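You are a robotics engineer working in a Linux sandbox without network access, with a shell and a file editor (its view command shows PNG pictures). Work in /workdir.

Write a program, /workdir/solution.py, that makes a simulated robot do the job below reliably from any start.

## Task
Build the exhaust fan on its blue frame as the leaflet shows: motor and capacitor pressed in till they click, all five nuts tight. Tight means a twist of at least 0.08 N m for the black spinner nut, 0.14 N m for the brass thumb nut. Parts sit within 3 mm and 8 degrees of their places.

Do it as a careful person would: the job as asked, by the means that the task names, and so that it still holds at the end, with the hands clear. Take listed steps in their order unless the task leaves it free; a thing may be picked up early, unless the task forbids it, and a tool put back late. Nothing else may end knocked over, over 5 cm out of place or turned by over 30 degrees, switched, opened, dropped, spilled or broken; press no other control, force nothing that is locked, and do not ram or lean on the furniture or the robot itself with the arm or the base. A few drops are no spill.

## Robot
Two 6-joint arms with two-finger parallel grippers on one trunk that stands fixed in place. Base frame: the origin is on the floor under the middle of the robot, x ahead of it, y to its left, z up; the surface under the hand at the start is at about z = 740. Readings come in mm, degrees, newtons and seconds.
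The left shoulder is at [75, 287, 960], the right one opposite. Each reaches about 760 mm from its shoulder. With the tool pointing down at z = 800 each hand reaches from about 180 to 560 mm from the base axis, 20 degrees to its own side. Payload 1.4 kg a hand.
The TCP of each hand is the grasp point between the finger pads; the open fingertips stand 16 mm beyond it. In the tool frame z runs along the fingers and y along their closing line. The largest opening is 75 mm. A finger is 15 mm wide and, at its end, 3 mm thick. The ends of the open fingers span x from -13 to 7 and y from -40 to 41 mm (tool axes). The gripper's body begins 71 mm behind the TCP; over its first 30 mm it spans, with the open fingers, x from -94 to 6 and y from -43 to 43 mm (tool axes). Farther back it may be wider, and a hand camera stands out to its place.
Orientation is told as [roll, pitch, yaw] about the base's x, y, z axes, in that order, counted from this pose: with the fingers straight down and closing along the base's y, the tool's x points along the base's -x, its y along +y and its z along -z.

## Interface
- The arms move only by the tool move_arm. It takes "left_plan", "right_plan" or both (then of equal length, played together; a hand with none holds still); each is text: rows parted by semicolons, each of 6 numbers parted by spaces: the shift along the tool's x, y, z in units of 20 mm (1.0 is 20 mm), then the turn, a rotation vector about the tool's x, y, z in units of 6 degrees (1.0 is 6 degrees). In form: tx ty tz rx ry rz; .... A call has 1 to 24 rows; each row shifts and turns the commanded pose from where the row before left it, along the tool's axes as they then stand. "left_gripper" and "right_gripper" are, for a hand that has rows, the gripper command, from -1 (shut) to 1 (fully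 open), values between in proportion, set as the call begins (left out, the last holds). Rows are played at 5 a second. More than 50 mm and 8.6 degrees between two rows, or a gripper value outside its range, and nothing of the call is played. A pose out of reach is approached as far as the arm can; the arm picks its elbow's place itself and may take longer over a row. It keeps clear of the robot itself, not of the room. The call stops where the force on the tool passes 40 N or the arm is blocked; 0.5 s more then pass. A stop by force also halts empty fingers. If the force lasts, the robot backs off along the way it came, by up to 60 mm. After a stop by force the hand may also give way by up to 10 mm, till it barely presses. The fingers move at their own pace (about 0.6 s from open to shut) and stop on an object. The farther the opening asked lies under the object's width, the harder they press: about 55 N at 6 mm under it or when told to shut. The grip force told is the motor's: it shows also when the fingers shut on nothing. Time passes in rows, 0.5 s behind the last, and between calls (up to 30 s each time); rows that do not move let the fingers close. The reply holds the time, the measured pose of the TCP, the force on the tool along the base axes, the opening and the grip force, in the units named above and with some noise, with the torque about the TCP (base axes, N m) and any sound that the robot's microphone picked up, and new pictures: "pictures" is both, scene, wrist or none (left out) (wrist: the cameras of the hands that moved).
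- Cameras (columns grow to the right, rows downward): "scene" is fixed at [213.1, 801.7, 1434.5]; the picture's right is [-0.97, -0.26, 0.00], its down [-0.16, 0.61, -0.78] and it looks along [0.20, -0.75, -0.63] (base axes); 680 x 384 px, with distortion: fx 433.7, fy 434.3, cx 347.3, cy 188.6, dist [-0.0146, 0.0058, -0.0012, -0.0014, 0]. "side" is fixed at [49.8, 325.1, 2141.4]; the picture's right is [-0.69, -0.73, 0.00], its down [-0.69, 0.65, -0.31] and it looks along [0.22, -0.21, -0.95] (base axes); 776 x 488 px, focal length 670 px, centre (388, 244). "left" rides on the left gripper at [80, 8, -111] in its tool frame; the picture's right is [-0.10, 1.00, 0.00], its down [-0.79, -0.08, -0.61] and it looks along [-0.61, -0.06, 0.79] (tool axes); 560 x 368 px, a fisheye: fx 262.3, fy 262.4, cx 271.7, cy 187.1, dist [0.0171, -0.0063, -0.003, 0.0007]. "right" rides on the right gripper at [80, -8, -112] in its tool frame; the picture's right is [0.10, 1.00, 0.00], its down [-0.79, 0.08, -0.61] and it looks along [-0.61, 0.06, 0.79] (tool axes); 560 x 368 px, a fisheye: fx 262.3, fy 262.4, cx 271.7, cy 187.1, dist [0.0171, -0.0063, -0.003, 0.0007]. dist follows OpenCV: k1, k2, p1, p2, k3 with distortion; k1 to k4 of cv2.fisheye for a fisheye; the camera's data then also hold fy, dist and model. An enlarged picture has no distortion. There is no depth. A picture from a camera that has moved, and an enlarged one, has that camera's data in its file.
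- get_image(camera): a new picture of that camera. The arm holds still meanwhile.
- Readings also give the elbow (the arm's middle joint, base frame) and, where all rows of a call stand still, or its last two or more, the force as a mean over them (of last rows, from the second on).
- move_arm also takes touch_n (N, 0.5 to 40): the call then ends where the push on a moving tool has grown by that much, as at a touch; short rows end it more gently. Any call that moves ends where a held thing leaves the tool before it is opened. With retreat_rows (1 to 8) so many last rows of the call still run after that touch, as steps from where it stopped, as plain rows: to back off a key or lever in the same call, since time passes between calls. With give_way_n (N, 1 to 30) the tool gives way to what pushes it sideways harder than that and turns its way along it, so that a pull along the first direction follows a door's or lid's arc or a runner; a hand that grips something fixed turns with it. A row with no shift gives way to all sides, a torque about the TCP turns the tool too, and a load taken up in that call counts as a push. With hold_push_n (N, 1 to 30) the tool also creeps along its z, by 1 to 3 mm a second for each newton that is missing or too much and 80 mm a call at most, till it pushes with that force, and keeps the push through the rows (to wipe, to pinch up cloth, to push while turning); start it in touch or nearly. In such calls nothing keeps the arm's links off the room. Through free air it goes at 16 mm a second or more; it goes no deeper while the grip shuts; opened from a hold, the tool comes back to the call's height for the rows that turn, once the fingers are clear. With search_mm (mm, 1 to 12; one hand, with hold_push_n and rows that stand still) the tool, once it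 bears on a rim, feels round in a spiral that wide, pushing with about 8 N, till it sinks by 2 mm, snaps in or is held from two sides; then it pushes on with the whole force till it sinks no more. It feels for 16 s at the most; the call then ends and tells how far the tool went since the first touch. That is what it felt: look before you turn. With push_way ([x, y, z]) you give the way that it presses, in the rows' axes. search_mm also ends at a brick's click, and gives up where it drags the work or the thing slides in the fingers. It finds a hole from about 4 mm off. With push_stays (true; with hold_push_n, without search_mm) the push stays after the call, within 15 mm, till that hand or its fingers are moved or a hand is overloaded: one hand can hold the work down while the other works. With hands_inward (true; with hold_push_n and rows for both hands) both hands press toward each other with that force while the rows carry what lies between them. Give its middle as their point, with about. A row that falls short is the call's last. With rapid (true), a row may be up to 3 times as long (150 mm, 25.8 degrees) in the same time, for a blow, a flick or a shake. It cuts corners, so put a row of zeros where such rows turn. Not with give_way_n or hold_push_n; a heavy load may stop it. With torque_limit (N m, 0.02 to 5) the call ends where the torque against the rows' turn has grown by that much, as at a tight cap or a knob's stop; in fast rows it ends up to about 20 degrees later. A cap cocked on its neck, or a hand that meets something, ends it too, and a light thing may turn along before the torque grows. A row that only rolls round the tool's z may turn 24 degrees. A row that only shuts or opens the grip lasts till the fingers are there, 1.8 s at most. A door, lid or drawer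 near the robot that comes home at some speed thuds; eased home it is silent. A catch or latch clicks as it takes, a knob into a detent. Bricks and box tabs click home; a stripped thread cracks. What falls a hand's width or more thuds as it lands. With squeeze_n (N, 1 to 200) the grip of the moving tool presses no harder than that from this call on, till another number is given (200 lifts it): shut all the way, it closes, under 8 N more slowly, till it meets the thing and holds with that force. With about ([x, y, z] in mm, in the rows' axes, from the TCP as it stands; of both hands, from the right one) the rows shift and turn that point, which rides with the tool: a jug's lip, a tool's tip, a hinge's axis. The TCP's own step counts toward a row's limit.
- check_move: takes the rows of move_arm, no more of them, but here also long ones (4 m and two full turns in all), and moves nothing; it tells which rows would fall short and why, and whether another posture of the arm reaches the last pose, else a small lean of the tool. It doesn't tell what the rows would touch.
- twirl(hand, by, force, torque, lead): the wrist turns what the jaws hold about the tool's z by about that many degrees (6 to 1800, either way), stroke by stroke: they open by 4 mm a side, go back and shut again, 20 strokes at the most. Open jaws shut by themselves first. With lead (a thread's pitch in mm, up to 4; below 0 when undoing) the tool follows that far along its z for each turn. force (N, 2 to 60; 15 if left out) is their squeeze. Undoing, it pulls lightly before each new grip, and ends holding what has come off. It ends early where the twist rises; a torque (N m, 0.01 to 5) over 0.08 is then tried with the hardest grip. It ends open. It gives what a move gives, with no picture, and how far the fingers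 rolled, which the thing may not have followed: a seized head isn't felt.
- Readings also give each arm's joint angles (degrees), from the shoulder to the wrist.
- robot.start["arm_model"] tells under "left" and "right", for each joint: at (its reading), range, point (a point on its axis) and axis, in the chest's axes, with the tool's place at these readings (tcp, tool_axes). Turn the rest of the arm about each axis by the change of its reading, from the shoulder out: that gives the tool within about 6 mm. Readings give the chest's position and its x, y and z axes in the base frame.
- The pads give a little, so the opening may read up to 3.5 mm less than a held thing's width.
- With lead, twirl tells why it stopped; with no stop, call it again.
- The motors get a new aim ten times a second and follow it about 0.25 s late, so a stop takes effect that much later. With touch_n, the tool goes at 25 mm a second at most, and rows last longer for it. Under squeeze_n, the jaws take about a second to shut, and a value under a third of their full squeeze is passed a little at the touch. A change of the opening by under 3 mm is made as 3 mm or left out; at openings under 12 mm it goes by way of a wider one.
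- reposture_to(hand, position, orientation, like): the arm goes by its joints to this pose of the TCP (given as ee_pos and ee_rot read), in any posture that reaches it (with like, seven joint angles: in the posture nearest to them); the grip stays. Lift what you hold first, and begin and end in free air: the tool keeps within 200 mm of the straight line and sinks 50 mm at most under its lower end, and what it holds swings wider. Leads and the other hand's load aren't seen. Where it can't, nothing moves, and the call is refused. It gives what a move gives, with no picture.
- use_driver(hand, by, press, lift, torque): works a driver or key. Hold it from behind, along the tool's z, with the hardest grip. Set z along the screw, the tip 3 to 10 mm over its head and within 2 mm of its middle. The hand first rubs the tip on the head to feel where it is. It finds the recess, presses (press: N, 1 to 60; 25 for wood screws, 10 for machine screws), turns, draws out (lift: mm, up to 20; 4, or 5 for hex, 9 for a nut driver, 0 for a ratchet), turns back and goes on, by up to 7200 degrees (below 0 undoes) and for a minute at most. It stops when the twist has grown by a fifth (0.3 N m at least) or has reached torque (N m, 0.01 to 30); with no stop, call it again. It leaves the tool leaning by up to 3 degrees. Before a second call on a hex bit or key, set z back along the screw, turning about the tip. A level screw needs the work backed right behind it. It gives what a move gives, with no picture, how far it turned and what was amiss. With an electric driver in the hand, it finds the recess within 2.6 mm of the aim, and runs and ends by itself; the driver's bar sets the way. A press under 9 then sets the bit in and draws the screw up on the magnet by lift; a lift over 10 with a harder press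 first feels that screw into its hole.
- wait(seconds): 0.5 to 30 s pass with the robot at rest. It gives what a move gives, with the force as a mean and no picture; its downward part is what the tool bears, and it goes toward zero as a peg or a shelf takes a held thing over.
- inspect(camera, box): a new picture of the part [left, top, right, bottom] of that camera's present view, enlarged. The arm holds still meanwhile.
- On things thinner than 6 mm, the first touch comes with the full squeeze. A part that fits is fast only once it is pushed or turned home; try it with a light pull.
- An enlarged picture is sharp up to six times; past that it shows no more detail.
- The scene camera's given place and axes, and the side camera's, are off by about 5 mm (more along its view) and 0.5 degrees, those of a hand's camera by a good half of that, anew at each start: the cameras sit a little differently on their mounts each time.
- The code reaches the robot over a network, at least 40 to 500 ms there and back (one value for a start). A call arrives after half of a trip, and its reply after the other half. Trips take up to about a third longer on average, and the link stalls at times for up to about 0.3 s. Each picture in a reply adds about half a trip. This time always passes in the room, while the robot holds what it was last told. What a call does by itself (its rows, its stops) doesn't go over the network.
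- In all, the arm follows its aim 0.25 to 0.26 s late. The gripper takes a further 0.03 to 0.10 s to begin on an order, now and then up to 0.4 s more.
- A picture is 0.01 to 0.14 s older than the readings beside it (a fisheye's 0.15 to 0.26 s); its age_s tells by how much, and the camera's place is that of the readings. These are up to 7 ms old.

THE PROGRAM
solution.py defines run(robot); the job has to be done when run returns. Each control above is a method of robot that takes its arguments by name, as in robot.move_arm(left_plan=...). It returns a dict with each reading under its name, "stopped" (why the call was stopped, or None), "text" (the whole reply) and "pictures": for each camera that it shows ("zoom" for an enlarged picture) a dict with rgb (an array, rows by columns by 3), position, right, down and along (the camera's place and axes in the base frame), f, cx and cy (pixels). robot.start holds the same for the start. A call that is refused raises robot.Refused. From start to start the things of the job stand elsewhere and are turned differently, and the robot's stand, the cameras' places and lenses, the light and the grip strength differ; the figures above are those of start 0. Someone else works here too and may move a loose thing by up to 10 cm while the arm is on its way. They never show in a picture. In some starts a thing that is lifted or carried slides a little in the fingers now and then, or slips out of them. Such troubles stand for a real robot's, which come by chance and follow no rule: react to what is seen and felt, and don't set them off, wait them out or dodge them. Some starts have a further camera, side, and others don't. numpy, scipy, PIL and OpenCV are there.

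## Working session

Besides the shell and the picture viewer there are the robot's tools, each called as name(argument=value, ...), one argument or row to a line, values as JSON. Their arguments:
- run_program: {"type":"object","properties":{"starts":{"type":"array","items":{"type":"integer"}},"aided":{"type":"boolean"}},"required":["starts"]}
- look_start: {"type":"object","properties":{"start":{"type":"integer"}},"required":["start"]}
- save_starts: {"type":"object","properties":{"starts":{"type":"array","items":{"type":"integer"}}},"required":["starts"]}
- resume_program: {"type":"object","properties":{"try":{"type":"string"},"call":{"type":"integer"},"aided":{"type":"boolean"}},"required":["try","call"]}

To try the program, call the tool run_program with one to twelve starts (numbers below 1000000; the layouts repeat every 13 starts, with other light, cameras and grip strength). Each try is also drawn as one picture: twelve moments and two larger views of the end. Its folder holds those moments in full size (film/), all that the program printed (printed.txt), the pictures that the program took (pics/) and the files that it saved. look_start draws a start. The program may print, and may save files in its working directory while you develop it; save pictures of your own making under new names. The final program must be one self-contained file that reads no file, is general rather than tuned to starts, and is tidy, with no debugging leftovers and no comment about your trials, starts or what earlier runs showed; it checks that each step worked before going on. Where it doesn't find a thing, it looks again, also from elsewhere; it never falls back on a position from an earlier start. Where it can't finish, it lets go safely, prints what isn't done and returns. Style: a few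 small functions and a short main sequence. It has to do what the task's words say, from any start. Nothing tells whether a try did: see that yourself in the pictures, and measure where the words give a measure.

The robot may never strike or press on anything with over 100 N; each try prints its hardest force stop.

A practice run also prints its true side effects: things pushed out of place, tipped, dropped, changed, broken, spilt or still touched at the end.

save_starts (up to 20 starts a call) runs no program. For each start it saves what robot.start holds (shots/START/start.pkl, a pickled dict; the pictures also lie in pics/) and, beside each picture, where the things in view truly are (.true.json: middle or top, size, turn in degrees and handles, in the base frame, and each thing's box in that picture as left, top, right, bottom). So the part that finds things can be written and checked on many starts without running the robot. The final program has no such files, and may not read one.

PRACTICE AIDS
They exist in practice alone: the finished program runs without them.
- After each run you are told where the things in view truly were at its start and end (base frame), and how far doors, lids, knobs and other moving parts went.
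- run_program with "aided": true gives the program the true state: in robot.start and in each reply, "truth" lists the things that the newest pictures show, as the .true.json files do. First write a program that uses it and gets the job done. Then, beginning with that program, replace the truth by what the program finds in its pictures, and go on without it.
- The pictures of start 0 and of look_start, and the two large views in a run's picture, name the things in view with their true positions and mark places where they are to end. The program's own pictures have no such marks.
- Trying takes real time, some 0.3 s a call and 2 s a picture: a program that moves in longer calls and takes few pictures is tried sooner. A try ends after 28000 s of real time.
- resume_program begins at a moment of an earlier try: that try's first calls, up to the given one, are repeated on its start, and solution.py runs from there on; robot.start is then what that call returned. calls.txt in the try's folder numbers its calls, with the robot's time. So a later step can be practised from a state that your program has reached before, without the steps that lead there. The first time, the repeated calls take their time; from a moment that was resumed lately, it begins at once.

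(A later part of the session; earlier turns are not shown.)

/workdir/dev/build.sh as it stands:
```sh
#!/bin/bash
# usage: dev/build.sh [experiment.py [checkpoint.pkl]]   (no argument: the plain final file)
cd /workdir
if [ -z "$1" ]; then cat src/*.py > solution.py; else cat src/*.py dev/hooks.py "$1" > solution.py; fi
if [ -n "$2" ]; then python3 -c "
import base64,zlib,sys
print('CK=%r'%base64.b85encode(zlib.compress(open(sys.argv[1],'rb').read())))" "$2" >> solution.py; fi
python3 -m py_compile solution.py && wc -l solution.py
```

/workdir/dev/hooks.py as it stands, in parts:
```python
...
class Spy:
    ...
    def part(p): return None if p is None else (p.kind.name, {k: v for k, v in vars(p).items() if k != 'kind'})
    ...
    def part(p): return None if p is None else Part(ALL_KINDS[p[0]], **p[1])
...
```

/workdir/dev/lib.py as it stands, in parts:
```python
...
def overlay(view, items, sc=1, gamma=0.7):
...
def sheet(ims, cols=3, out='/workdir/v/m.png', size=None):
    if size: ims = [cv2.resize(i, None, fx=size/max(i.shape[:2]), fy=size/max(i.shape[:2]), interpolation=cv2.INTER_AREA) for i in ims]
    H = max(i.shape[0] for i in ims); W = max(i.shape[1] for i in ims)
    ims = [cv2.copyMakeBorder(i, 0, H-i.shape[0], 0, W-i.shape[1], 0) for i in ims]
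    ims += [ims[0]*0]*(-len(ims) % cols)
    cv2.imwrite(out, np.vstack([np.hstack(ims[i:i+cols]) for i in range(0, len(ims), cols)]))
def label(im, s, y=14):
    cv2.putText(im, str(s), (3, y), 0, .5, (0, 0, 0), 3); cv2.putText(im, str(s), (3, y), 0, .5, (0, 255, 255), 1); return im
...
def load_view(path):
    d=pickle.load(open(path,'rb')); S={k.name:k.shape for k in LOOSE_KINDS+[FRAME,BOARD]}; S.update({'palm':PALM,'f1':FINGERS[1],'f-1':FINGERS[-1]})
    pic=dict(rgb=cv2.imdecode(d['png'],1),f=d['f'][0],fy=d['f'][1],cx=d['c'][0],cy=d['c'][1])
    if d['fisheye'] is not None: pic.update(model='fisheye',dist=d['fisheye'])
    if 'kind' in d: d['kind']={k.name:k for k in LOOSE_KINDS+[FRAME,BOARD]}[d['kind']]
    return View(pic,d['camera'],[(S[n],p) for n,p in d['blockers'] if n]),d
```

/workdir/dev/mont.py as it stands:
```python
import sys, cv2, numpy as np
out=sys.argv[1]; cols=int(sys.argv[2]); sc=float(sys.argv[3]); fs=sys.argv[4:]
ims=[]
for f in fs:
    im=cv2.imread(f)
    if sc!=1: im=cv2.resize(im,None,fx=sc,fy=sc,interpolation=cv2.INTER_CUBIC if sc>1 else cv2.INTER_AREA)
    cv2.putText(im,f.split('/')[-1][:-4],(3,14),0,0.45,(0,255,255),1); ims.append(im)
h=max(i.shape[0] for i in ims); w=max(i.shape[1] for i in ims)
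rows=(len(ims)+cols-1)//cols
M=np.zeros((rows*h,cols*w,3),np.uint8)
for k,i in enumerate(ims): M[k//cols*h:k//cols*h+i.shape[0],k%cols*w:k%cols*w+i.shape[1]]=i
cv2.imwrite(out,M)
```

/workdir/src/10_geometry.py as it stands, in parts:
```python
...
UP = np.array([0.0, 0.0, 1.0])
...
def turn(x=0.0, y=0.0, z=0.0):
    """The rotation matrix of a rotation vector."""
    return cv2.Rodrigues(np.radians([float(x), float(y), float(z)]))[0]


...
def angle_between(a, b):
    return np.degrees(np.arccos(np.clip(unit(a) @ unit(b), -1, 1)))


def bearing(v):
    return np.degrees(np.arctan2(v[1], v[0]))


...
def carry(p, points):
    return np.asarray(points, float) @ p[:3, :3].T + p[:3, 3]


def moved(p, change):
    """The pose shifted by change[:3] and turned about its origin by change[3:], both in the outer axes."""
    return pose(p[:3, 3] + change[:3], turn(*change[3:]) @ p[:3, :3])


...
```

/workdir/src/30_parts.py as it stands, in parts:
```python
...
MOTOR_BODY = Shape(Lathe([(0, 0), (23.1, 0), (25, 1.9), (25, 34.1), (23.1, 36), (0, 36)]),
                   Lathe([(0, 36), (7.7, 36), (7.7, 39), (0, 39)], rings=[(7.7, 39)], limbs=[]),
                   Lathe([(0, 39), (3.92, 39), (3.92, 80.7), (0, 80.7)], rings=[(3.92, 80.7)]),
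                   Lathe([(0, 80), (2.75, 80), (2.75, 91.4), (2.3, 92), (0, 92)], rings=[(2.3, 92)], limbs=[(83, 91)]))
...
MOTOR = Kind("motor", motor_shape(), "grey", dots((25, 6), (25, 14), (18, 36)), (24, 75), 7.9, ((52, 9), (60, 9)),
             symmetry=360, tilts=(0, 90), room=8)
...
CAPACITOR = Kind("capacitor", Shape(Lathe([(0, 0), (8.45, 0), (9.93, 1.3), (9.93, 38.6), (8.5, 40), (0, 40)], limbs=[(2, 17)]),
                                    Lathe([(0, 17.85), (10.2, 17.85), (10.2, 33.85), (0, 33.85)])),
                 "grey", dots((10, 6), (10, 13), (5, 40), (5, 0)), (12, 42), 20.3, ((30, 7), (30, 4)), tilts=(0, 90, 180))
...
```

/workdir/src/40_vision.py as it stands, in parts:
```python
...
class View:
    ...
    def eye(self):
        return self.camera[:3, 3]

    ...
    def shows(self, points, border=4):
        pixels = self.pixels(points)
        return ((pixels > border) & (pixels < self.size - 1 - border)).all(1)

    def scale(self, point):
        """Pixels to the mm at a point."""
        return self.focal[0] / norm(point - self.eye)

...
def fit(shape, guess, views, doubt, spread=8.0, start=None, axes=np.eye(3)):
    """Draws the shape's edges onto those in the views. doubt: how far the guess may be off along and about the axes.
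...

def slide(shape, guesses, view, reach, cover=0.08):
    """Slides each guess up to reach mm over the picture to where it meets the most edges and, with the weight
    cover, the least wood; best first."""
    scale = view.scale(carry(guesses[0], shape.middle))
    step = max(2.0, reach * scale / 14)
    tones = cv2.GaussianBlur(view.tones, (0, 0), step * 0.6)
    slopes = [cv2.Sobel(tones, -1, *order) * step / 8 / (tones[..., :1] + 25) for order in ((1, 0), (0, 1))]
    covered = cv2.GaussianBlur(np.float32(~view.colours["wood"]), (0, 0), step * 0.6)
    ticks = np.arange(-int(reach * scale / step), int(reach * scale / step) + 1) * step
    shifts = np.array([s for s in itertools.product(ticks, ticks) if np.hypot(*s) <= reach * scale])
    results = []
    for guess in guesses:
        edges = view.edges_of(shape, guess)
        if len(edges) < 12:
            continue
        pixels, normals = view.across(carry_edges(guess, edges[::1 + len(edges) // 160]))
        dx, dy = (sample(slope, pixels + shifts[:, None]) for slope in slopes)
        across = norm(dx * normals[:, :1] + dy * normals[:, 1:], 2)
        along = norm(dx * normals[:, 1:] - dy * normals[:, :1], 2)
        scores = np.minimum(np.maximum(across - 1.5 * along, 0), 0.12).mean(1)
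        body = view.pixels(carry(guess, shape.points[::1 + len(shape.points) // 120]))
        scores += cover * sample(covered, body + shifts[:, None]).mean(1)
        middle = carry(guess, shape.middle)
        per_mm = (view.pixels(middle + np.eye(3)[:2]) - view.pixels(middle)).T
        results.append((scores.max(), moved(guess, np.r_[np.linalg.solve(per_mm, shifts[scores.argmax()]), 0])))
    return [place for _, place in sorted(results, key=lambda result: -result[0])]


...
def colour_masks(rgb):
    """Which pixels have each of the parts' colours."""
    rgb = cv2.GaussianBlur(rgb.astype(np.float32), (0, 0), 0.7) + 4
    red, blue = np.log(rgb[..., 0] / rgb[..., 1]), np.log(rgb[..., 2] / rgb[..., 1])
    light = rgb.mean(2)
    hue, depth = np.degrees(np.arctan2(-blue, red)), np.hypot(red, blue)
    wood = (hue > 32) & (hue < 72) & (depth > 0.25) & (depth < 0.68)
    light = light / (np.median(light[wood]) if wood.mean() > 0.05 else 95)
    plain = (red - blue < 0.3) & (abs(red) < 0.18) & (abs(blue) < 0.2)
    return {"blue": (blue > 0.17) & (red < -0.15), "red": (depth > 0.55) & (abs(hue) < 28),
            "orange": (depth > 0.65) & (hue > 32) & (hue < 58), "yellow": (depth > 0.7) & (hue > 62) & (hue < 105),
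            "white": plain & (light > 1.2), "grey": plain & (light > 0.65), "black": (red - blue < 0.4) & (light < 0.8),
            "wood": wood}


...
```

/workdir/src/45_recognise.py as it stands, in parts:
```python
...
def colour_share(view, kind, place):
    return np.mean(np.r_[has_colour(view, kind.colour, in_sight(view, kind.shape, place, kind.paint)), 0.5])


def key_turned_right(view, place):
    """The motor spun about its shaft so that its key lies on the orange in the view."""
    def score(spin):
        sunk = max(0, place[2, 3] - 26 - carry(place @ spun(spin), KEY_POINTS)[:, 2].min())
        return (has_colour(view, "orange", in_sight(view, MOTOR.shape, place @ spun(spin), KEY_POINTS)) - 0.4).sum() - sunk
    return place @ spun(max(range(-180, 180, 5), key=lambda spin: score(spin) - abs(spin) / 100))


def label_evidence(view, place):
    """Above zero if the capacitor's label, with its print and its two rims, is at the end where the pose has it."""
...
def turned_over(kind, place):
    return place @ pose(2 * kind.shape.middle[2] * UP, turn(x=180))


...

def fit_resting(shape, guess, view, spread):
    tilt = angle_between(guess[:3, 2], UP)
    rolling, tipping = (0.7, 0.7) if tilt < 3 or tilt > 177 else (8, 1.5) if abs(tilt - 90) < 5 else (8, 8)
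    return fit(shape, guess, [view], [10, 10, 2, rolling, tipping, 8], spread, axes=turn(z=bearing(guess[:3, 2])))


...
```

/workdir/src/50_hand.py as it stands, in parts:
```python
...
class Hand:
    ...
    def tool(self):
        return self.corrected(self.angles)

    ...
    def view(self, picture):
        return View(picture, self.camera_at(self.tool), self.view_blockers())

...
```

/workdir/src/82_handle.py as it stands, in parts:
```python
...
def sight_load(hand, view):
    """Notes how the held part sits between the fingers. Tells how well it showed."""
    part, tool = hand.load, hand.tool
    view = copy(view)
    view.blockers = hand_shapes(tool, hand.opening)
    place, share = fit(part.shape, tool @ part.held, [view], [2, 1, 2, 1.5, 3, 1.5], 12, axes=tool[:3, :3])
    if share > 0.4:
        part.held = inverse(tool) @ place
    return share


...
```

View /workdir/v/m.png

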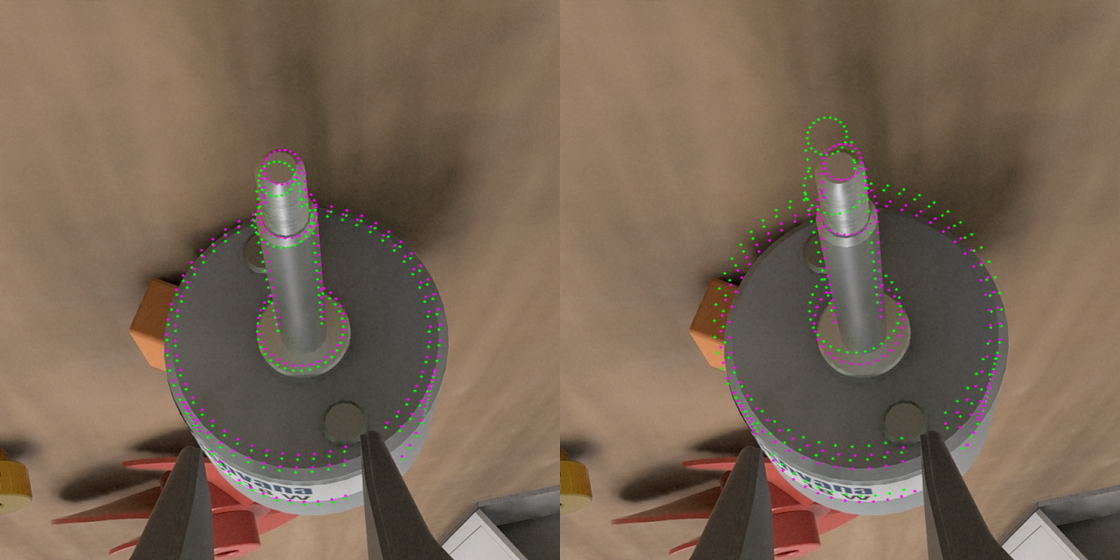

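```bash
cd /workdir && python3 - <<'E'
p='src/40_vision.py'; s=open(p).read()
s=s.replace('''def slide(shape''','''def fit_well(shape, guess, view, doubt, spread, axes=np.eye(3)):
    """Like fit, but tries again from nearer, farther and beside, in case edges were taken for their neighbours."""
    best = fit(shape, guess, [view], doubt, spread, axes=axes)
    ray = carry(best[0], shape.middle) - view.eye
    for change in [-0.035 * ray, 0.035 * ray, *(1.2 * view.camera[:3, :2].T), *(-1.2 * view.camera[:3, :2].T)]:
        if 0.15 < best[1] < 0.75:
            other = fit(shape, guess, [view], doubt, 7, moved(best[0], np.r_[change, 0, 0, 0]), axes)
            best = max(best, other, key=lambda result: result[1])
    return best


def slide(shape''')
s=s.replace('''"grey": plain & (light > 0.65), "black": (red - blue < 0.4) & (light < 0.8),''','''"grey": plain & (light > 0.45), "black": (red - blue < 0.4) & (light < 0.8),''')
open(p,'w').write(s)
p='src/45_recognise.py'; s=open(p).read()
s=s.replace("kind.paint)), 0.5])","kind.paint)), 0.7])")
a=s.index('def fit_resting'); s=s[:a]+'''def fit_resting(shape, guess, view, spread, thorough=False):
    tilt = angle_between(guess[:3, 2], UP)
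    rolling, tipping = (0.7, 0.7) if tilt < 3 or tilt > 177 else (8, 1.5) if abs(tilt - 90) < 5 else (8, 8)
    doubt, axes = [10, 10, 2.5, rolling, tipping, 8], turn(z=bearing(guess[:3, 2]))
    return fit_well(shape, guess, view, doubt, spread, axes) if thorough else fit(shape, guess, [view], doubt, spread, axes=axes)


def examine(kind, view, guesses, reach):
    """The pose near one of the guesses that fits the view best, and a mark from 0 to 1."""
    shape, best = MOTOR_BODY if kind is MOTOR else kind.shape, (None, 0.0)
    for tilt in {round(angle_between(guess[:3, 2], UP)) for guess in guesses}:
        alike = [guess for guess in guesses if round(angle_between(guess[:3, 2], UP)) == tilt]
        starts = slide(shape, alike, view, reach)[:4] + alike * (len(alike) == 1)
        rough = [fit_resting(shape, start, view, max(12, 3 * view.scale(start[:3, 3]))) for start in starts]
        for place, _ in sorted(rough, key=lambda result: -result[1])[:2]:
            place, share = fit_resting(shape, place, view, 5, True)
            if kind is MOTOR:
                place = fit_resting(kind.shape, key_turned_right(view, place), view, 5)[0]
                share *= 1 if view.shows(carry(place, [90 * UP]))[0] else 0.7
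            if kind is CAPACITOR and share > 0.3 and label_evidence(view, place) < 0:
                place, share = fit_resting(shape, turned_over(kind, place), view, 4)
            mark = share * min(1, colour_share(view, kind, place) / 0.7) * (0.9 if tilt > 170 else 1)
            if mark > best[1]:
                best = place, mark
    return best
'''
open(p,'w').write(s)
p='src/82_handle.py'; s=open(p).read()
s=s.replace("fit(part.shape, tool @ part.held, [view], [2, 1, 2, 1.5, 3, 1.5], 12, axes=tool[:3, :3])","fit_well(part.shape, tool @ part.held, view, [2, 1, 2, 1.5, 3, 1.5], 14, tool[:3, :3])")
open(p,'w').write(s)
E
cat > dev/t7.py <<'E'
import sys,glob; sys.path.insert(0,'/workdir/dev')
from lib import *
ims=[]
for f in sys.argv[1:]:
    v,d=load_view(f); t=time.time(); P,q=examine(d['kind'],v,d['guesses'],*d['args']); print(f,d['kind'].name,'was %.2f now %.2f'%(d['result'][1],q),None if P is None else (P[:3,3],P[:3,2],P[:3,1]),'%.1fs'%(time.time()-t))
    ims.append(label(overlay(v,[(d['kind'].shape,d['guesses'][0] if P is None else P)]),f[-24:-4]+' %.2f'%q))
sheet(ims,min(4,len(ims)),size=400 if len(ims)>2 else None)
E
python3 dev/t7.py runs/015_start0/v0111_ex.pkl runs/016_start0/v*_ex.pkl; python3 dev/t4.py | cut -c1-520
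```

```text
runs/015_start0/v0111_ex.pkl motor was 0.52 now 0.69 (array([ 570.91, -142.3 ,  765.94]), array([-0.09,  1.  , -0.01]), array([0.78, 0.07, 0.62])) 1.0s
runs/016_start0/v0114_ex.pkl motor was 0.21 now 0.70 (array([ 572.53, -140.71,  767.22]), array([-0.09,  1.  ,  0.  ]), array([0.77, 0.07, 0.63])) 1.0s
collar 3:0.94/t0(0)/z2/r0.25 4:0.91/t0(0)/z-1/r0.42 37:0.96/t0(0)/z-0/r0.29 38:0.95/t0(0)/z-1/r0.43 39:0.98/t0(0)/z-3/r0.45
collar time 0.4
rotor 5:0.92/t0(0)/z0 6:0.86/t0(0)/z0 7:0.79/t0(0)/z-1 64:0.93/t0(0)/z-0 65:0.90/t0(0)/z-1 66:0.75/t0(0)/z-1
rotor time 0.2
spacer 8:0.57/t0(0)/z7/r0.10 9:0.70/t0(0)/z8/r0.12 10:0.80/t0(0)/z6/r0.20 40:0.56/t0(0)/z7/r0.13 41:0.63/t0(0)/z8/r0.06 42:0.76/t0(0)/z6/r0.12 72:0.63/t0(0)/z10/r0.08 73:0.66/t0(0)/z10/r0.17 74:0.63/t0(0)/z10/r0.20
spacer time 1.0
motor 11:0.47/t90(90)/z-2/r0.23 12:0.48/t90(90)/z-1/r0.20 13:0.64/t90(90)/z-3/r0.19 43:0.61/t90(90)/z2/r0.38 44:0.12/t89(90)/z1/r0.29 45:0.27/t89(90)/z-0/r0.47
motor time 2.1
capacitor 14:0.73/t90(90)/z-1/L9.1/y123/r0.10 15:0.77/t90(90)/z1/L9.9/y123/r0.19 16:0.75/t90(90)/z-1/L2.2/y123/r0.19 46:0.70/t89(90)/z2/L6.9/y172/r0.07 47:0.68/t89(90)/z-1/L8.6/y172/r0.08 48:0.46/t89(90)/z-2/L0.5/y172/r0.65
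capacitor time 1.1
spinner nut 17:0.79/t0(0)/z-0 18:0.87/t0(0)/z1 19:0.77/t0(0)/z-1 49:0.75/t0(0)/z-1 50:0.87/t0(0)/z-0 51:0.16/t0(0)/z-1
spinner nut time 0.8
thumb nut 20:0.74/t0(0)/z-0/r0.23 21:0.81/t0(0)/z-0/r0.24 22:0.60/t0(0)/z-1/r0.37 23:0.85/t0(0)/z-0/r0.25 24:0.87/t0(0)/z0/r0.26 25:0.93/t0(0)/z-3/r0.34 26:0.42/t89(90)/z-0/r0.54 27:0.88/t88(90)/z1/r0.41 28:0.66/t51(52)/z0/r0.53 29:0.24/t89(52)/z0/r0.06 30:0.15/t90(52)/z0/r0.05 52:0.82/t0(0)/z-0/r0.31 53:0.98/t0(0)/z-1/r0.32 54:0.98/t0(0)/z-1/r0.30 55:0.79/t0(0)/z-0/r0.31 56:0.99/t0(0)/z-0/r0.24 57:0.97/t0(0)/z-1/r0.28 58:0.64/t0(0)/z8/r0.33 59:0.95/t0(0)/z10/r0.32 60:0.94/t0(0)/z8/r0.30 75:0.92/t0(0)/z12/r0.30 76:
thumb nut time 1.1
duct 31:0.98/t0(0)/z-2 32:0.98/t0(0)/z2 33:0.98/t0(0)/z5 67:0.99/t0(0)/z-1 68:1.00/t0(0)/z-1
duct time 0.3
guard 34:0.87/t0(0)/z-1 35:0.83/t0(0)/z-0 36:0.83/t0(0)/z3 69:0.87/t0(0)/z-1 70:0.95/t0(0)/z1 71:0.21/t0(0)/z-0
guard time 0.6
```

```bash
cd /workdir && dev/build.sh exp/e4.py runs/012_start0/ck_107_frame.pkl
```

```text
1540 solution.py
```

resume_program(
  try="012_start0",
  call=107,
  aided=true,
)

```text
start 0: the program ran to its end; ended at 410 s after 193 calls; force stops 0; side effects: none; picture: runs/017_start0/film.png
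truly, at the start (base frame, mm): blue exhaust fan frame middle [466.0, 63.0, 791.0], turned -93.0 degrees; yellow shaft collar middle [451.0, -110.0, 746.0], turned -125.0 degrees; small red rotor middle [282.0, 52.0, 755.0], turned -121.0 degrees; cream duct ring middle [375.0, 307.0, 756.0], turned -96.0 degrees; small black guard middle [557.0, 255.0, 759.0], turned 178.0 degrees; long spacer middle [368.0, -85.0, 786.0], turned 90.0 degrees; long spacer middle [368.0, -135.0, 786.0], turned 90.0 degrees; long spacer middle [368.0, -185.0, 786.0], turned 90.0 degrees; long spacer middle [368.0, -235.0, 786.0], turned 90.0 degrees; small grey motor middle [569.0, -94.0, 762.0], turned -175.0 degrees; small round capacitor middle [447.0, -293.0, 750.0], turned -71.0 degrees; black spinner nut middle [346.0, -288.0, 749.0], turned -7.0 degrees; brass thumb nut middle [238.0, -323.0, 747.0], turned 77.0 degrees; brass thumb nut middle [490.0, -210.0, 747.0], turned 107.0 degrees; brass thumb nut middle [286.0, -319.0, 747.0], turned -39.0 degrees; brass thumb nut middle [213.0, -138.0, 747.0], turned -171.0 degrees
truly, at the end (base frame, mm): blue exhaust fan frame middle [308.0, 51.0, 791.0], turned 0.0 degrees; yellow shaft collar middle [451.0, -110.0, 746.0], turned -125.0 degrees; small red rotor middle [552.0, -273.0, 755.0], turned 10.0 degrees; cream duct ring middle [375.0, 307.0, 756.0], turned -96.0 degrees; small black guard middle [557.0, 255.0, 759.0], turned 178.0 degrees; long spacer middle [368.0, -85.0, 786.0], turned 90.0 degrees; long spacer middle [368.0, -135.0, 786.0], turned 90.0 degrees; long spacer middle [368.0, -185.0, 786.0], turned 90.0 degrees; long spacer middle [368.0, -235.0, 786.0], turned 90.0 degrees; small grey motor middle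 [318.0, 52.0, 798.0], turned -11.0 degrees; small round capacitor middle [361.0, 51.0, 766.0], turned -159.0 degrees; black spinner nut middle [346.0, -288.0, 749.0], turned -7.0 degrees; brass thumb nut middle [238.0, -323.0, 747.0], turned 77.0 degrees; brass thumb nut middle [490.0, -210.0, 747.0], turned 107.0 degrees; brass thumb nut middle [286.0, -319.0, 747.0], turned -39.0 degrees; brass thumb nut middle [213.0, -138.0, 747.0], turned -171.0 degrees
```

```bash
cd /workdir && cut -c1-250 runs/017_start0/dev.txt
```

```text
   0.0 #107 PLAN motor left via [571.8 -138.5 763.5|t89.7 b95 y-174.4] -> [470.0 96.0 740.0|t0.0 b0 y40.0] w 7.9 lean 45 -> 45 j [-32.  74.  43.  26. -31.  47.] [ -7.  65.  66.  60. -45. -72.]
 180.9 #114   examine motor mark 0.69 [572.6 -141.1 767.6|t90.0 b95 y-174.9] moved [ 0.8 -2.6  4.1 -0.6  3.4 -0.1]
 186.7 #120   examine motor mark 0.65 [573.4 -141.7 765.7|t89.8 b95 y4.7] moved [ 0.8 -0.6 -1.9 -5.5 63.3  0. ]
 186.7 #120 PLAN motor left via [573.4 -141.7 765.7|t89.8 b95 y4.7] -> [470.0 96.0 740.0|t0.0 b0 y110.0] w 7.9 lean 46 -> 45 j [-33.  72.  47.  22. -29.  48.] [ -7.  65.  66.  60. -45. -72.]
 194.8 #126   examine motor mark 0.67 [574.4 -139.9 768.5|t90.2 b95 y-175.0] moved [  1.    1.8   2.8   5.4 -63.6   0.2]
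 194.8 #126 PLAN motor left via [574.4 -139.9 768.5|t90.2 b95 y-175.0] -> [470.0 96.0 740.0|t0.0 b0 y50.0] w 7.9 lean 50 -> 40 j [-30.  74.  43.  23. -37.  45.] [ -8.  55.  83.  43. -41. -87.]
 200.5 #129   examine motor mark 0.69 [570.8 -142.5 765.5|t89.8 b95 y-174.8] moved [-3.6 -2.6 -3.   0.4  0.5 -0.4]
 205.2 #134   examine motor mark 0.67 [572.6 -141.3 765.5|t89.9 b95 y-174.7] moved [ 1.8  1.2 -0.   0.3 -4.5  0.3]
 211.9 #139   picked motor width 7.4 force [ 0.7 -0.5 -6.5] held [-38.86   0.    44.88] nominal [-33.42   0.    47.13]
 221.0 #143   load share 0.34 held [-38.86   0.    44.88] [-11.25 -39.21  29.56] width 7.4
 228.0 #150   examine motor mark 0.63 [473.3 98.2 738.4|t0.5 b-177 y50.0] moved [ 3.3  2.2 -1.6  0.  -0.5 -0. ]
 228.0 #150 PLAN motor left final [473.3 98.2 738.4|t0.5 b-177 y50.0] -> [299.9 50.2 746.6|t0.3 b82 y-0.1] w 7.9 lean 0 -> 0 j [-21.  50.  75.  53.  -1. -90.] [-40.  31. 106.  42.  -1. -59.]
 233.7 #153   examine motor mark 0.64 [472.8 98.9 738.2|t0.3 b-55 y67.1] moved [-0.5  0.7 -0.3  0.1  0.6 17.1]
 233.7 #153 PLAN motor left final [472.8 98.9 738.2|t0.3 b-55 y67.1] -> [299.9 50.2 746.6|t0.3 b82 y-0.1] w 7.9 lean 0 -> 0 j [-20.  51.  73.  55.  -1. -87.] [-41.  33. 102.  43.  -1. -41.]
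 238.1 #156   examine motor mark 0.63 [472.9 99.6 738.3|t0.3 b-52 y59.9] moved [ 0.1  0.7  0.2  0.   0.1 -7.1]
 243.9 #162   examine motor mark 0.52 [473.2 98.8 739.9|t0.1 b-1 y64.8] moved [ 0.3 -0.8  1.6 -0.2 -0.1  4.9]
 250.2 #167   picked motor width 7.4 force [-0.1  0.5 -6.6] held [ 0.36  0.   60.12] nominal [ 0.   0.  59.3]
 256.6 #172   load share 0.49 held [ 0.55 -0.05 61.32] [ 0.12  0.19 -0.1 ] width 7.4
 256.6 #172   shares 0.49 0.81 frame moved [-0.53  0.68 -0.57 -0.    0.17 -0.07]
 256.6 #172 looked part rel seat [ 2.56 -1.04 25.24] [-0.06 -0.58  0.26] F [-2.6  3.3 -1.4] aim-read [-1.11 -1.85  1.8 ] w 7.4 
 261.5 #179   load share 0.49 held [ 0.52 -0.02 61.49] [-0.16  0.16  0.  ] width 7.4
 261.5 #179   shares 0.49 0.81 frame moved [-0.63  0.07  0.16 -0.04  0.1   0.01]
 261.5 #179 looked part rel seat [ 0.76 -0.63 18.69] [ 0.2  -0.3  -0.46] F [-3.5  3.4 -2.8] aim-read [-2.61 -1.32  1.87] w 7.4 
 266.3 #186   load share 0.49 held [ 0.52 -0.05 61.51] [-0.08  0.21  0.09] width 7.4
 266.3 #186   shares 0.49 0.8 frame moved [ 0.28  0.02  0.39 -0.01 -0.06 -0.02]
 266.3 #186 looked part rel seat [-0.05 -0.58 18.15] [-0.2   0.11 -0.3 ] F [-0.2 -1.6 -2.8] aim-read [-2.14 -1.13  3.34] w 7.4 
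 270.3 #190 ready part rel seat [ 1.77 -2.25 18.89] [-0.36 -0.06  0.13] F [ 0.6  0.6 -2.2] aim-read [-1.38 -0.6   2.03] w 7.4 0]
 272.0 #191 STOPPED move_arm stopped in row 6 (left hand): the force on the tool changed by as much as was asked; the commanded pose now lies on the row's line, as far along as the tool got
 272.0 #191 lowered stopped in row 6 (left hand): the force on the tool changed by as much as was asked; the commanded pose now lies on the row's line, as far along as the tool got part rel seat [-0.74 -0.23 13.38] [-0.1   0.28  0.22] F [-1.3  1.1  0
 273.0 #192 push None part rel seat [-0.83 -0.15 12.99] [-0.1   0.28  0.22] F [ 4.5 -2.1  8.1] aim-read [ 0.49 -1.96 -2.66] w 7.4 0]
 274.0 #193 push None part rel seat [-1.25 -0.19 12.38] [-0.2   0.28  0.22] F [ 5.3  0.2 11.7] aim-read [ 0.61 -2.38 -5.08] w 7.4 0]
 275.0 #194 push None part rel seat [-2.07 -0.15 11.3 ] [-0.2   0.48  0.22] F [-0.4  3.8 17.1] aim-read [ 0.83 -2.8  -7.01] w 7.4 0]
 276.0 #195 push None part rel seat [-2.55 -0.08 11.  ] [-0.2   0.58  0.24] F [ 2.8  3.6 20.6] aim-read [ 1.15 -2.91 -9.73] w 7.4 0]
 277.0 #196 push None part rel seat [-2.98  0.04 10.  ] [-0.13  0.74  0.17] F [ 2.6  4.6 27.2] aim-read [  1.47  -3.43 -11.76] w 7.4 0]
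 278.2 #197 eased part rel seat [-0.86 -1.77 12.82] [-0.51  0.31  0.11] F [0.4 3.6 2.5] aim-read [ 0.18 -2.35 -0.55] w 7.4 0]
 282.4 #201 AFTER motor 0.14 0.71 [-0.28  1.68 -0.92  0.11 -0.45  1.32] [{'name': 'small grey motor', 'centre': [318.0, 52.0, 798.0], 'size': [50.0, 60.0, 92.0], 'yaw': -11.0, 'tilt': 20, 'foot_top_z': [742.0, 855.0]}] [{'name': 'blue exhaust fan fra
 282.4 #201 CHECKPOINT motor
 282.4 #201 PLAN capacitor right via [418.4 -299.1 749.3|t90.8 b19 y137.1] -> [544.0 -177.3 750.9|t90.8 b120 y-121.7] w 20.3 lean 6 -> 6 j [  3.  54.  78.  53.   0. -17.] [ 25.  61.  62.  56.  -6. -96.]
 296.0 #206   examine capacitor mark 0.66 [418.5 -299.4 749.4|t91.1 b19 y144.4] moved [ 0.1 -0.3  0.1 -0.1  0.3 -0.1]
 299.3 #210   examine capacitor mark 0.67 [418.7 -297.9 749.5|t91.2 b19 y146.6] moved [ 0.3  1.5  0.1 -0.   0.1  0.2]
 305.3 #215   picked capacitor width 18.9 force [ 2.1 -0.5 -3.6] held [28.94  0.   13.87] nominal [29.89  0.   14.91]
 311.7 #218   load share 0.62 held [30.12  0.02 13.41] [-0.17 85.39 -0.08] width 18.9
 318.6 #225   examine capacitor mark 0.47 [544.0 -176.3 751.2|t90.6 b120 y-128.6] moved [0.  1.  0.3 0.1 0.2 0.2]
 318.6 #225 PLAN capacitor right via [544.0 -176.3 751.2|t90.6 b120 y-128.6] -> [436.0 -294.0 740.0|t0.0 b0 y70.0] w 20.3 lean 46 -> 45 j [ 29.  62.  65.  52. -45.  87.] [-24.  46. 112.  25.  45.  84.]
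 332.6 #230   examine capacitor mark 0.74 [542.8 -174.8 749.3|t90.3 b120 y-138.0] moved [-1.2  1.6 -1.9  0.2  0.2  0.1]
 335.9 #234   examine capacitor mark 0.66 [541.5 -174.3 749.2|t90.3 b120 y-138.3] moved [-1.2  0.5 -0.1  0.   0.   0.1]
 342.2 #239   picked capacitor width 18.9 force [ 1.2 -0.5 -3.5] held [-21.21   0.    33.25] nominal [-21.21   0.    33.51]
 349.5 #243   load share 0.73 held [-20.97   0.06  32.76] [-68.63  -0.16 165.95] width 18.9
 356.9 #250   examine capacitor mark 0.50 [437.0 -294.7 738.6|t0.8 b37 y69.7] moved [ 1.  -0.7 -1.4 -0.5  0.6 -0.3]
 356.9 #250 PLAN capacitor right final [437.0 -294.7 738.6|t0.8 b37 y69.7] -> [351.8 48.8 746.7|t0.5 b36 y29.7] w 20.3 lean 9 -> 10 j [  2.  36. 103.  31.   6. -38.] [49. 50. 76. 47. -7. 48.]
 366.5 #255   examine capacitor mark 0.71 [436.9 -297.7 738.4|t0.4 b31 y69.6] moved [-0.1 -2.9 -0.2  0.3 -0.3 -0. ]
 370.7 #260   examine capacitor mark 0.76 [436.6 -297.1 737.9|t0.4 b27 y69.6] moved [-0.3  0.6 -0.5 -0.   0.1 -0. ]
 376.3 #265   picked capacitor width 18.9 force [ 1.5  0.1 -3.6] held [ 7.14  0.   37.99] nominal [ 5.21  0.   38.84]
 384.2 #271   load share 0.76 held [ 6.24  0.08 37.93] [ -2.75   9.99 -29.73] width 18.9
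 384.2 #271   shares 0.76 0.75 frame moved [ 1.35  3.86 -0.4   0.07 -0.16  0.45]
 384.2 #271 looked part rel seat [-2.91 -2.66 23.19] [-0.12  0.32 -0.24] F [ 3.6  5.1 -1.5] aim-read [ 4.99 -0.83  0.95] w 18.9 
 388.8 #278   load share 0.76 held [ 6.24  0.06 37.94] [ -2.75  10.   -29.73] width 18.9
 388.8 #278   shares 0.76 0.79 frame moved [ 0.15  0.52 -0.44  0.09 -0.06 -0.01]
 388.8 #278 looked part rel seat [ 0.49  0.11 17.55] [-0.07  0.03 -0.28] F [2.  1.6 1.7] aim-read [ 3.56 -0.73 -1.37] w 18.9 
 393.4 #285   load share 0.69 held [ 6.3   0.06 37.88] [ -2.76  10.02 -29.73] width 18.9
 393.4 #285   shares 0.69 0.75 frame moved [ 0.21  0.22  0.29  0.11 -0.09 -0.01]
 393.4 #285 looked part rel seat [-0.96 -0.16 15.32] [-0.13  0.23 -0.24] F [ 6.6  7.2 -2.5] aim-read [ 4.24 -0.01  1.75] w 18.9 
 397.1 #289 ready part rel seat [ 0.34  0.23 14.98] [-0.04 -0.06 -0.15] F [ 3.7  5.4 -0.3] aim-read [3.33 0.37 0.8 ] w 18.9 .0]
 399.1 #290 STOPPED move_arm stopped in row 7 (right hand): the force on the tool changed by as much as was asked; the commanded pose now lies on the row's line, as far along as the tool got
 399.1 #290 lowered stopped in row 7 (right hand): the force on the tool changed by as much as was asked; the commanded pose now lies on the row's line, as far along as the tool got part rel seat [-0.56 -0.15  5.69] [-0.05 -0.06 -0.06] F [-4.1 -4.5  
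 400.1 #291 push None part rel seat [0.38 0.14 5.21] [-0.06 -0.05 -0.01] F [-7.3 -7.9  2.9] aim-read [ 4.49  0.55 -2.42] w 18.9 .0]
 401.1 #292 push None part rel seat [0.07 0.01 4.7 ] [-0.09  0.02  0.03] F [-3.5 -3.7  7.4] aim-read [ 4.51  0.87 -4.93] w 18.9 .0]
 402.1 #293 push None part rel seat [-1.23 -0.5   3.43] [-0.18  0.26  0.13] F [ 0.1 -1.1 11.3] aim-read [ 5.22  0.88 -6.63] w 18.9 .0]
 403.1 #294 push None part rel seat [-1.39 -0.61  2.03] [-0.19  0.26  0.22] F [ 0.5  1.  14. ] aim-read [ 4.74  1.5  -8.23] w 18.9 .0]
 404.3 #295 push None part rel seat [-1.43 -0.66 -1.67] [-0.2   0.26  0.27] F [ 1.2  1.3 14.1] aim-read [ 4.45  1.82 -7.54] w 18.9 .0] | heard: snap
 405.5 #296 eased part rel seat [-0.26 -0.26  0.89] [-0.06 -0.14  0.29] F [-4.4 -5.2 -5.4] aim-read [3.98 0.84 3.88] w 18.9 .0]
 409.4 #300 AFTER capacitor 0.64 0.66 [-0.93 -0.03  1.18 -0.11  0.08  0.06] [{'name': 'small round capacitor', 'centre': [361.0, 51.0, 766.0], 'size': [20.0, 20.0, 40.0], 'yaw': -159.0, 'tilt': 0, 'foot_top_z': [746.0, 786.0]}] [{'name': 'blue exhaus
 409.4 #300 CHECKPOINT capacitor
 409.4 #300 END pics 34 real 279 cpu 26
```

```bash
cd /workdir/runs/017_start0 && ls o*.jpg | tr '\n' ' '; python3 ../../dev/mont.py ../../v/m.png 4 0.65 o0120_motor.jpg o0150_motor.jpg o0153_motor.jpg o0162_motor.jpg o0186_held.jpg o0186_close.jpg o0201_after.jpg o0285_held.jpg
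```

```text
o0114_motor.jpg o0120_motor.jpg o0126_motor.jpg o0129_motor.jpg o0134_motor.jpg o0150_motor.jpg o0153_motor.jpg o0156_motor.jpg o0162_motor.jpg o0172_close.jpg o0172_held.jpg o0179_close.jpg o0179_held.jpg o0186_close.jpg o0186_held.jpg o0201_after.jpg o0206_capacitor.jpg o0210_capacitor.jpg o0225_capacitor.jpg o0230_capacitor.jpg o0234_capacitor.jpg o0250_capacitor.jpg o0255_capacitor.jpg o0260_capacitor.jpg o0271_close.jpg o0271_held.jpg o0278_close.jpg o0278_held.jpg o0285_close.jpg o0285_held.jpg o0300_after.jpg 
```

View /workdir/v/m.png

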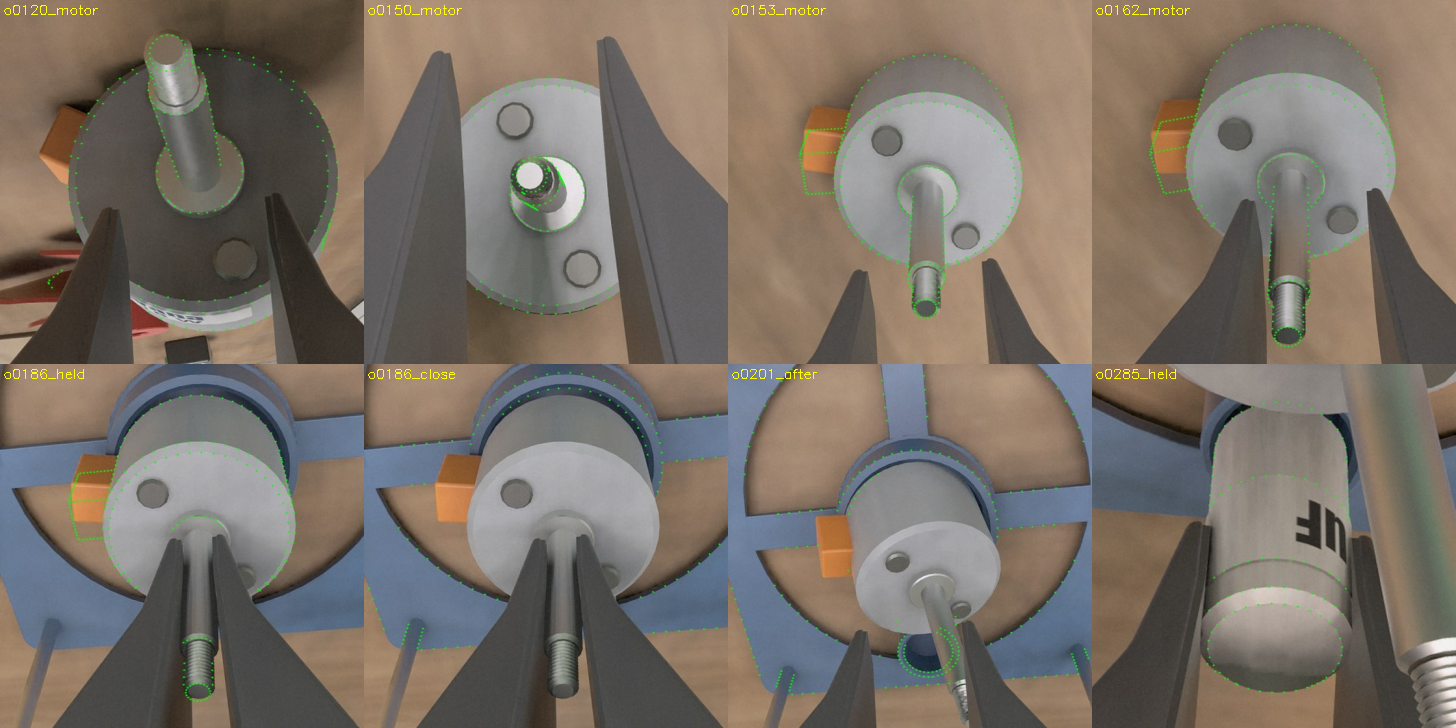

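```bash
cd /workdir && wc -l src/*.py dev/*.py exp/*.py && ls runs | tail -5
```

```text
   115 src/10_geometry.py
   131 src/20_solids.py
   157 src/30_parts.py
   197 src/40_vision.py
    92 src/45_recognise.py
   140 src/50_hand.py
    57 src/60_travel.py
    89 src/70_calibrate.py
    71 src/75_bench.py
   162 src/78_plan.py
   143 src/82_handle.py
    42 src/86_install.py
    98 dev/base0.py
    31 dev/calfit.py
    44 dev/dims.py
    47 dev/fingerfit.py
   105 dev/hooks.py
    33 dev/layouts.py
    33 dev/lib.py
    14 dev/log.py
    12 dev/mont.py
    14 dev/t1.py
    12 dev/t2.py
     8 dev/t3.py
    19 dev/t4.py
    27 dev/t5.py
    10 dev/t6.py
     7 dev/t7.py
   110 dev/trk0.py
    18 exp/e1.py
    23 exp/e2.py
     5 exp/e3.py
    38 exp/e4.py
     9 exp/e5.py
  2113 total
013_start0
014_start0
015_start0
016_start0
017_start0
```

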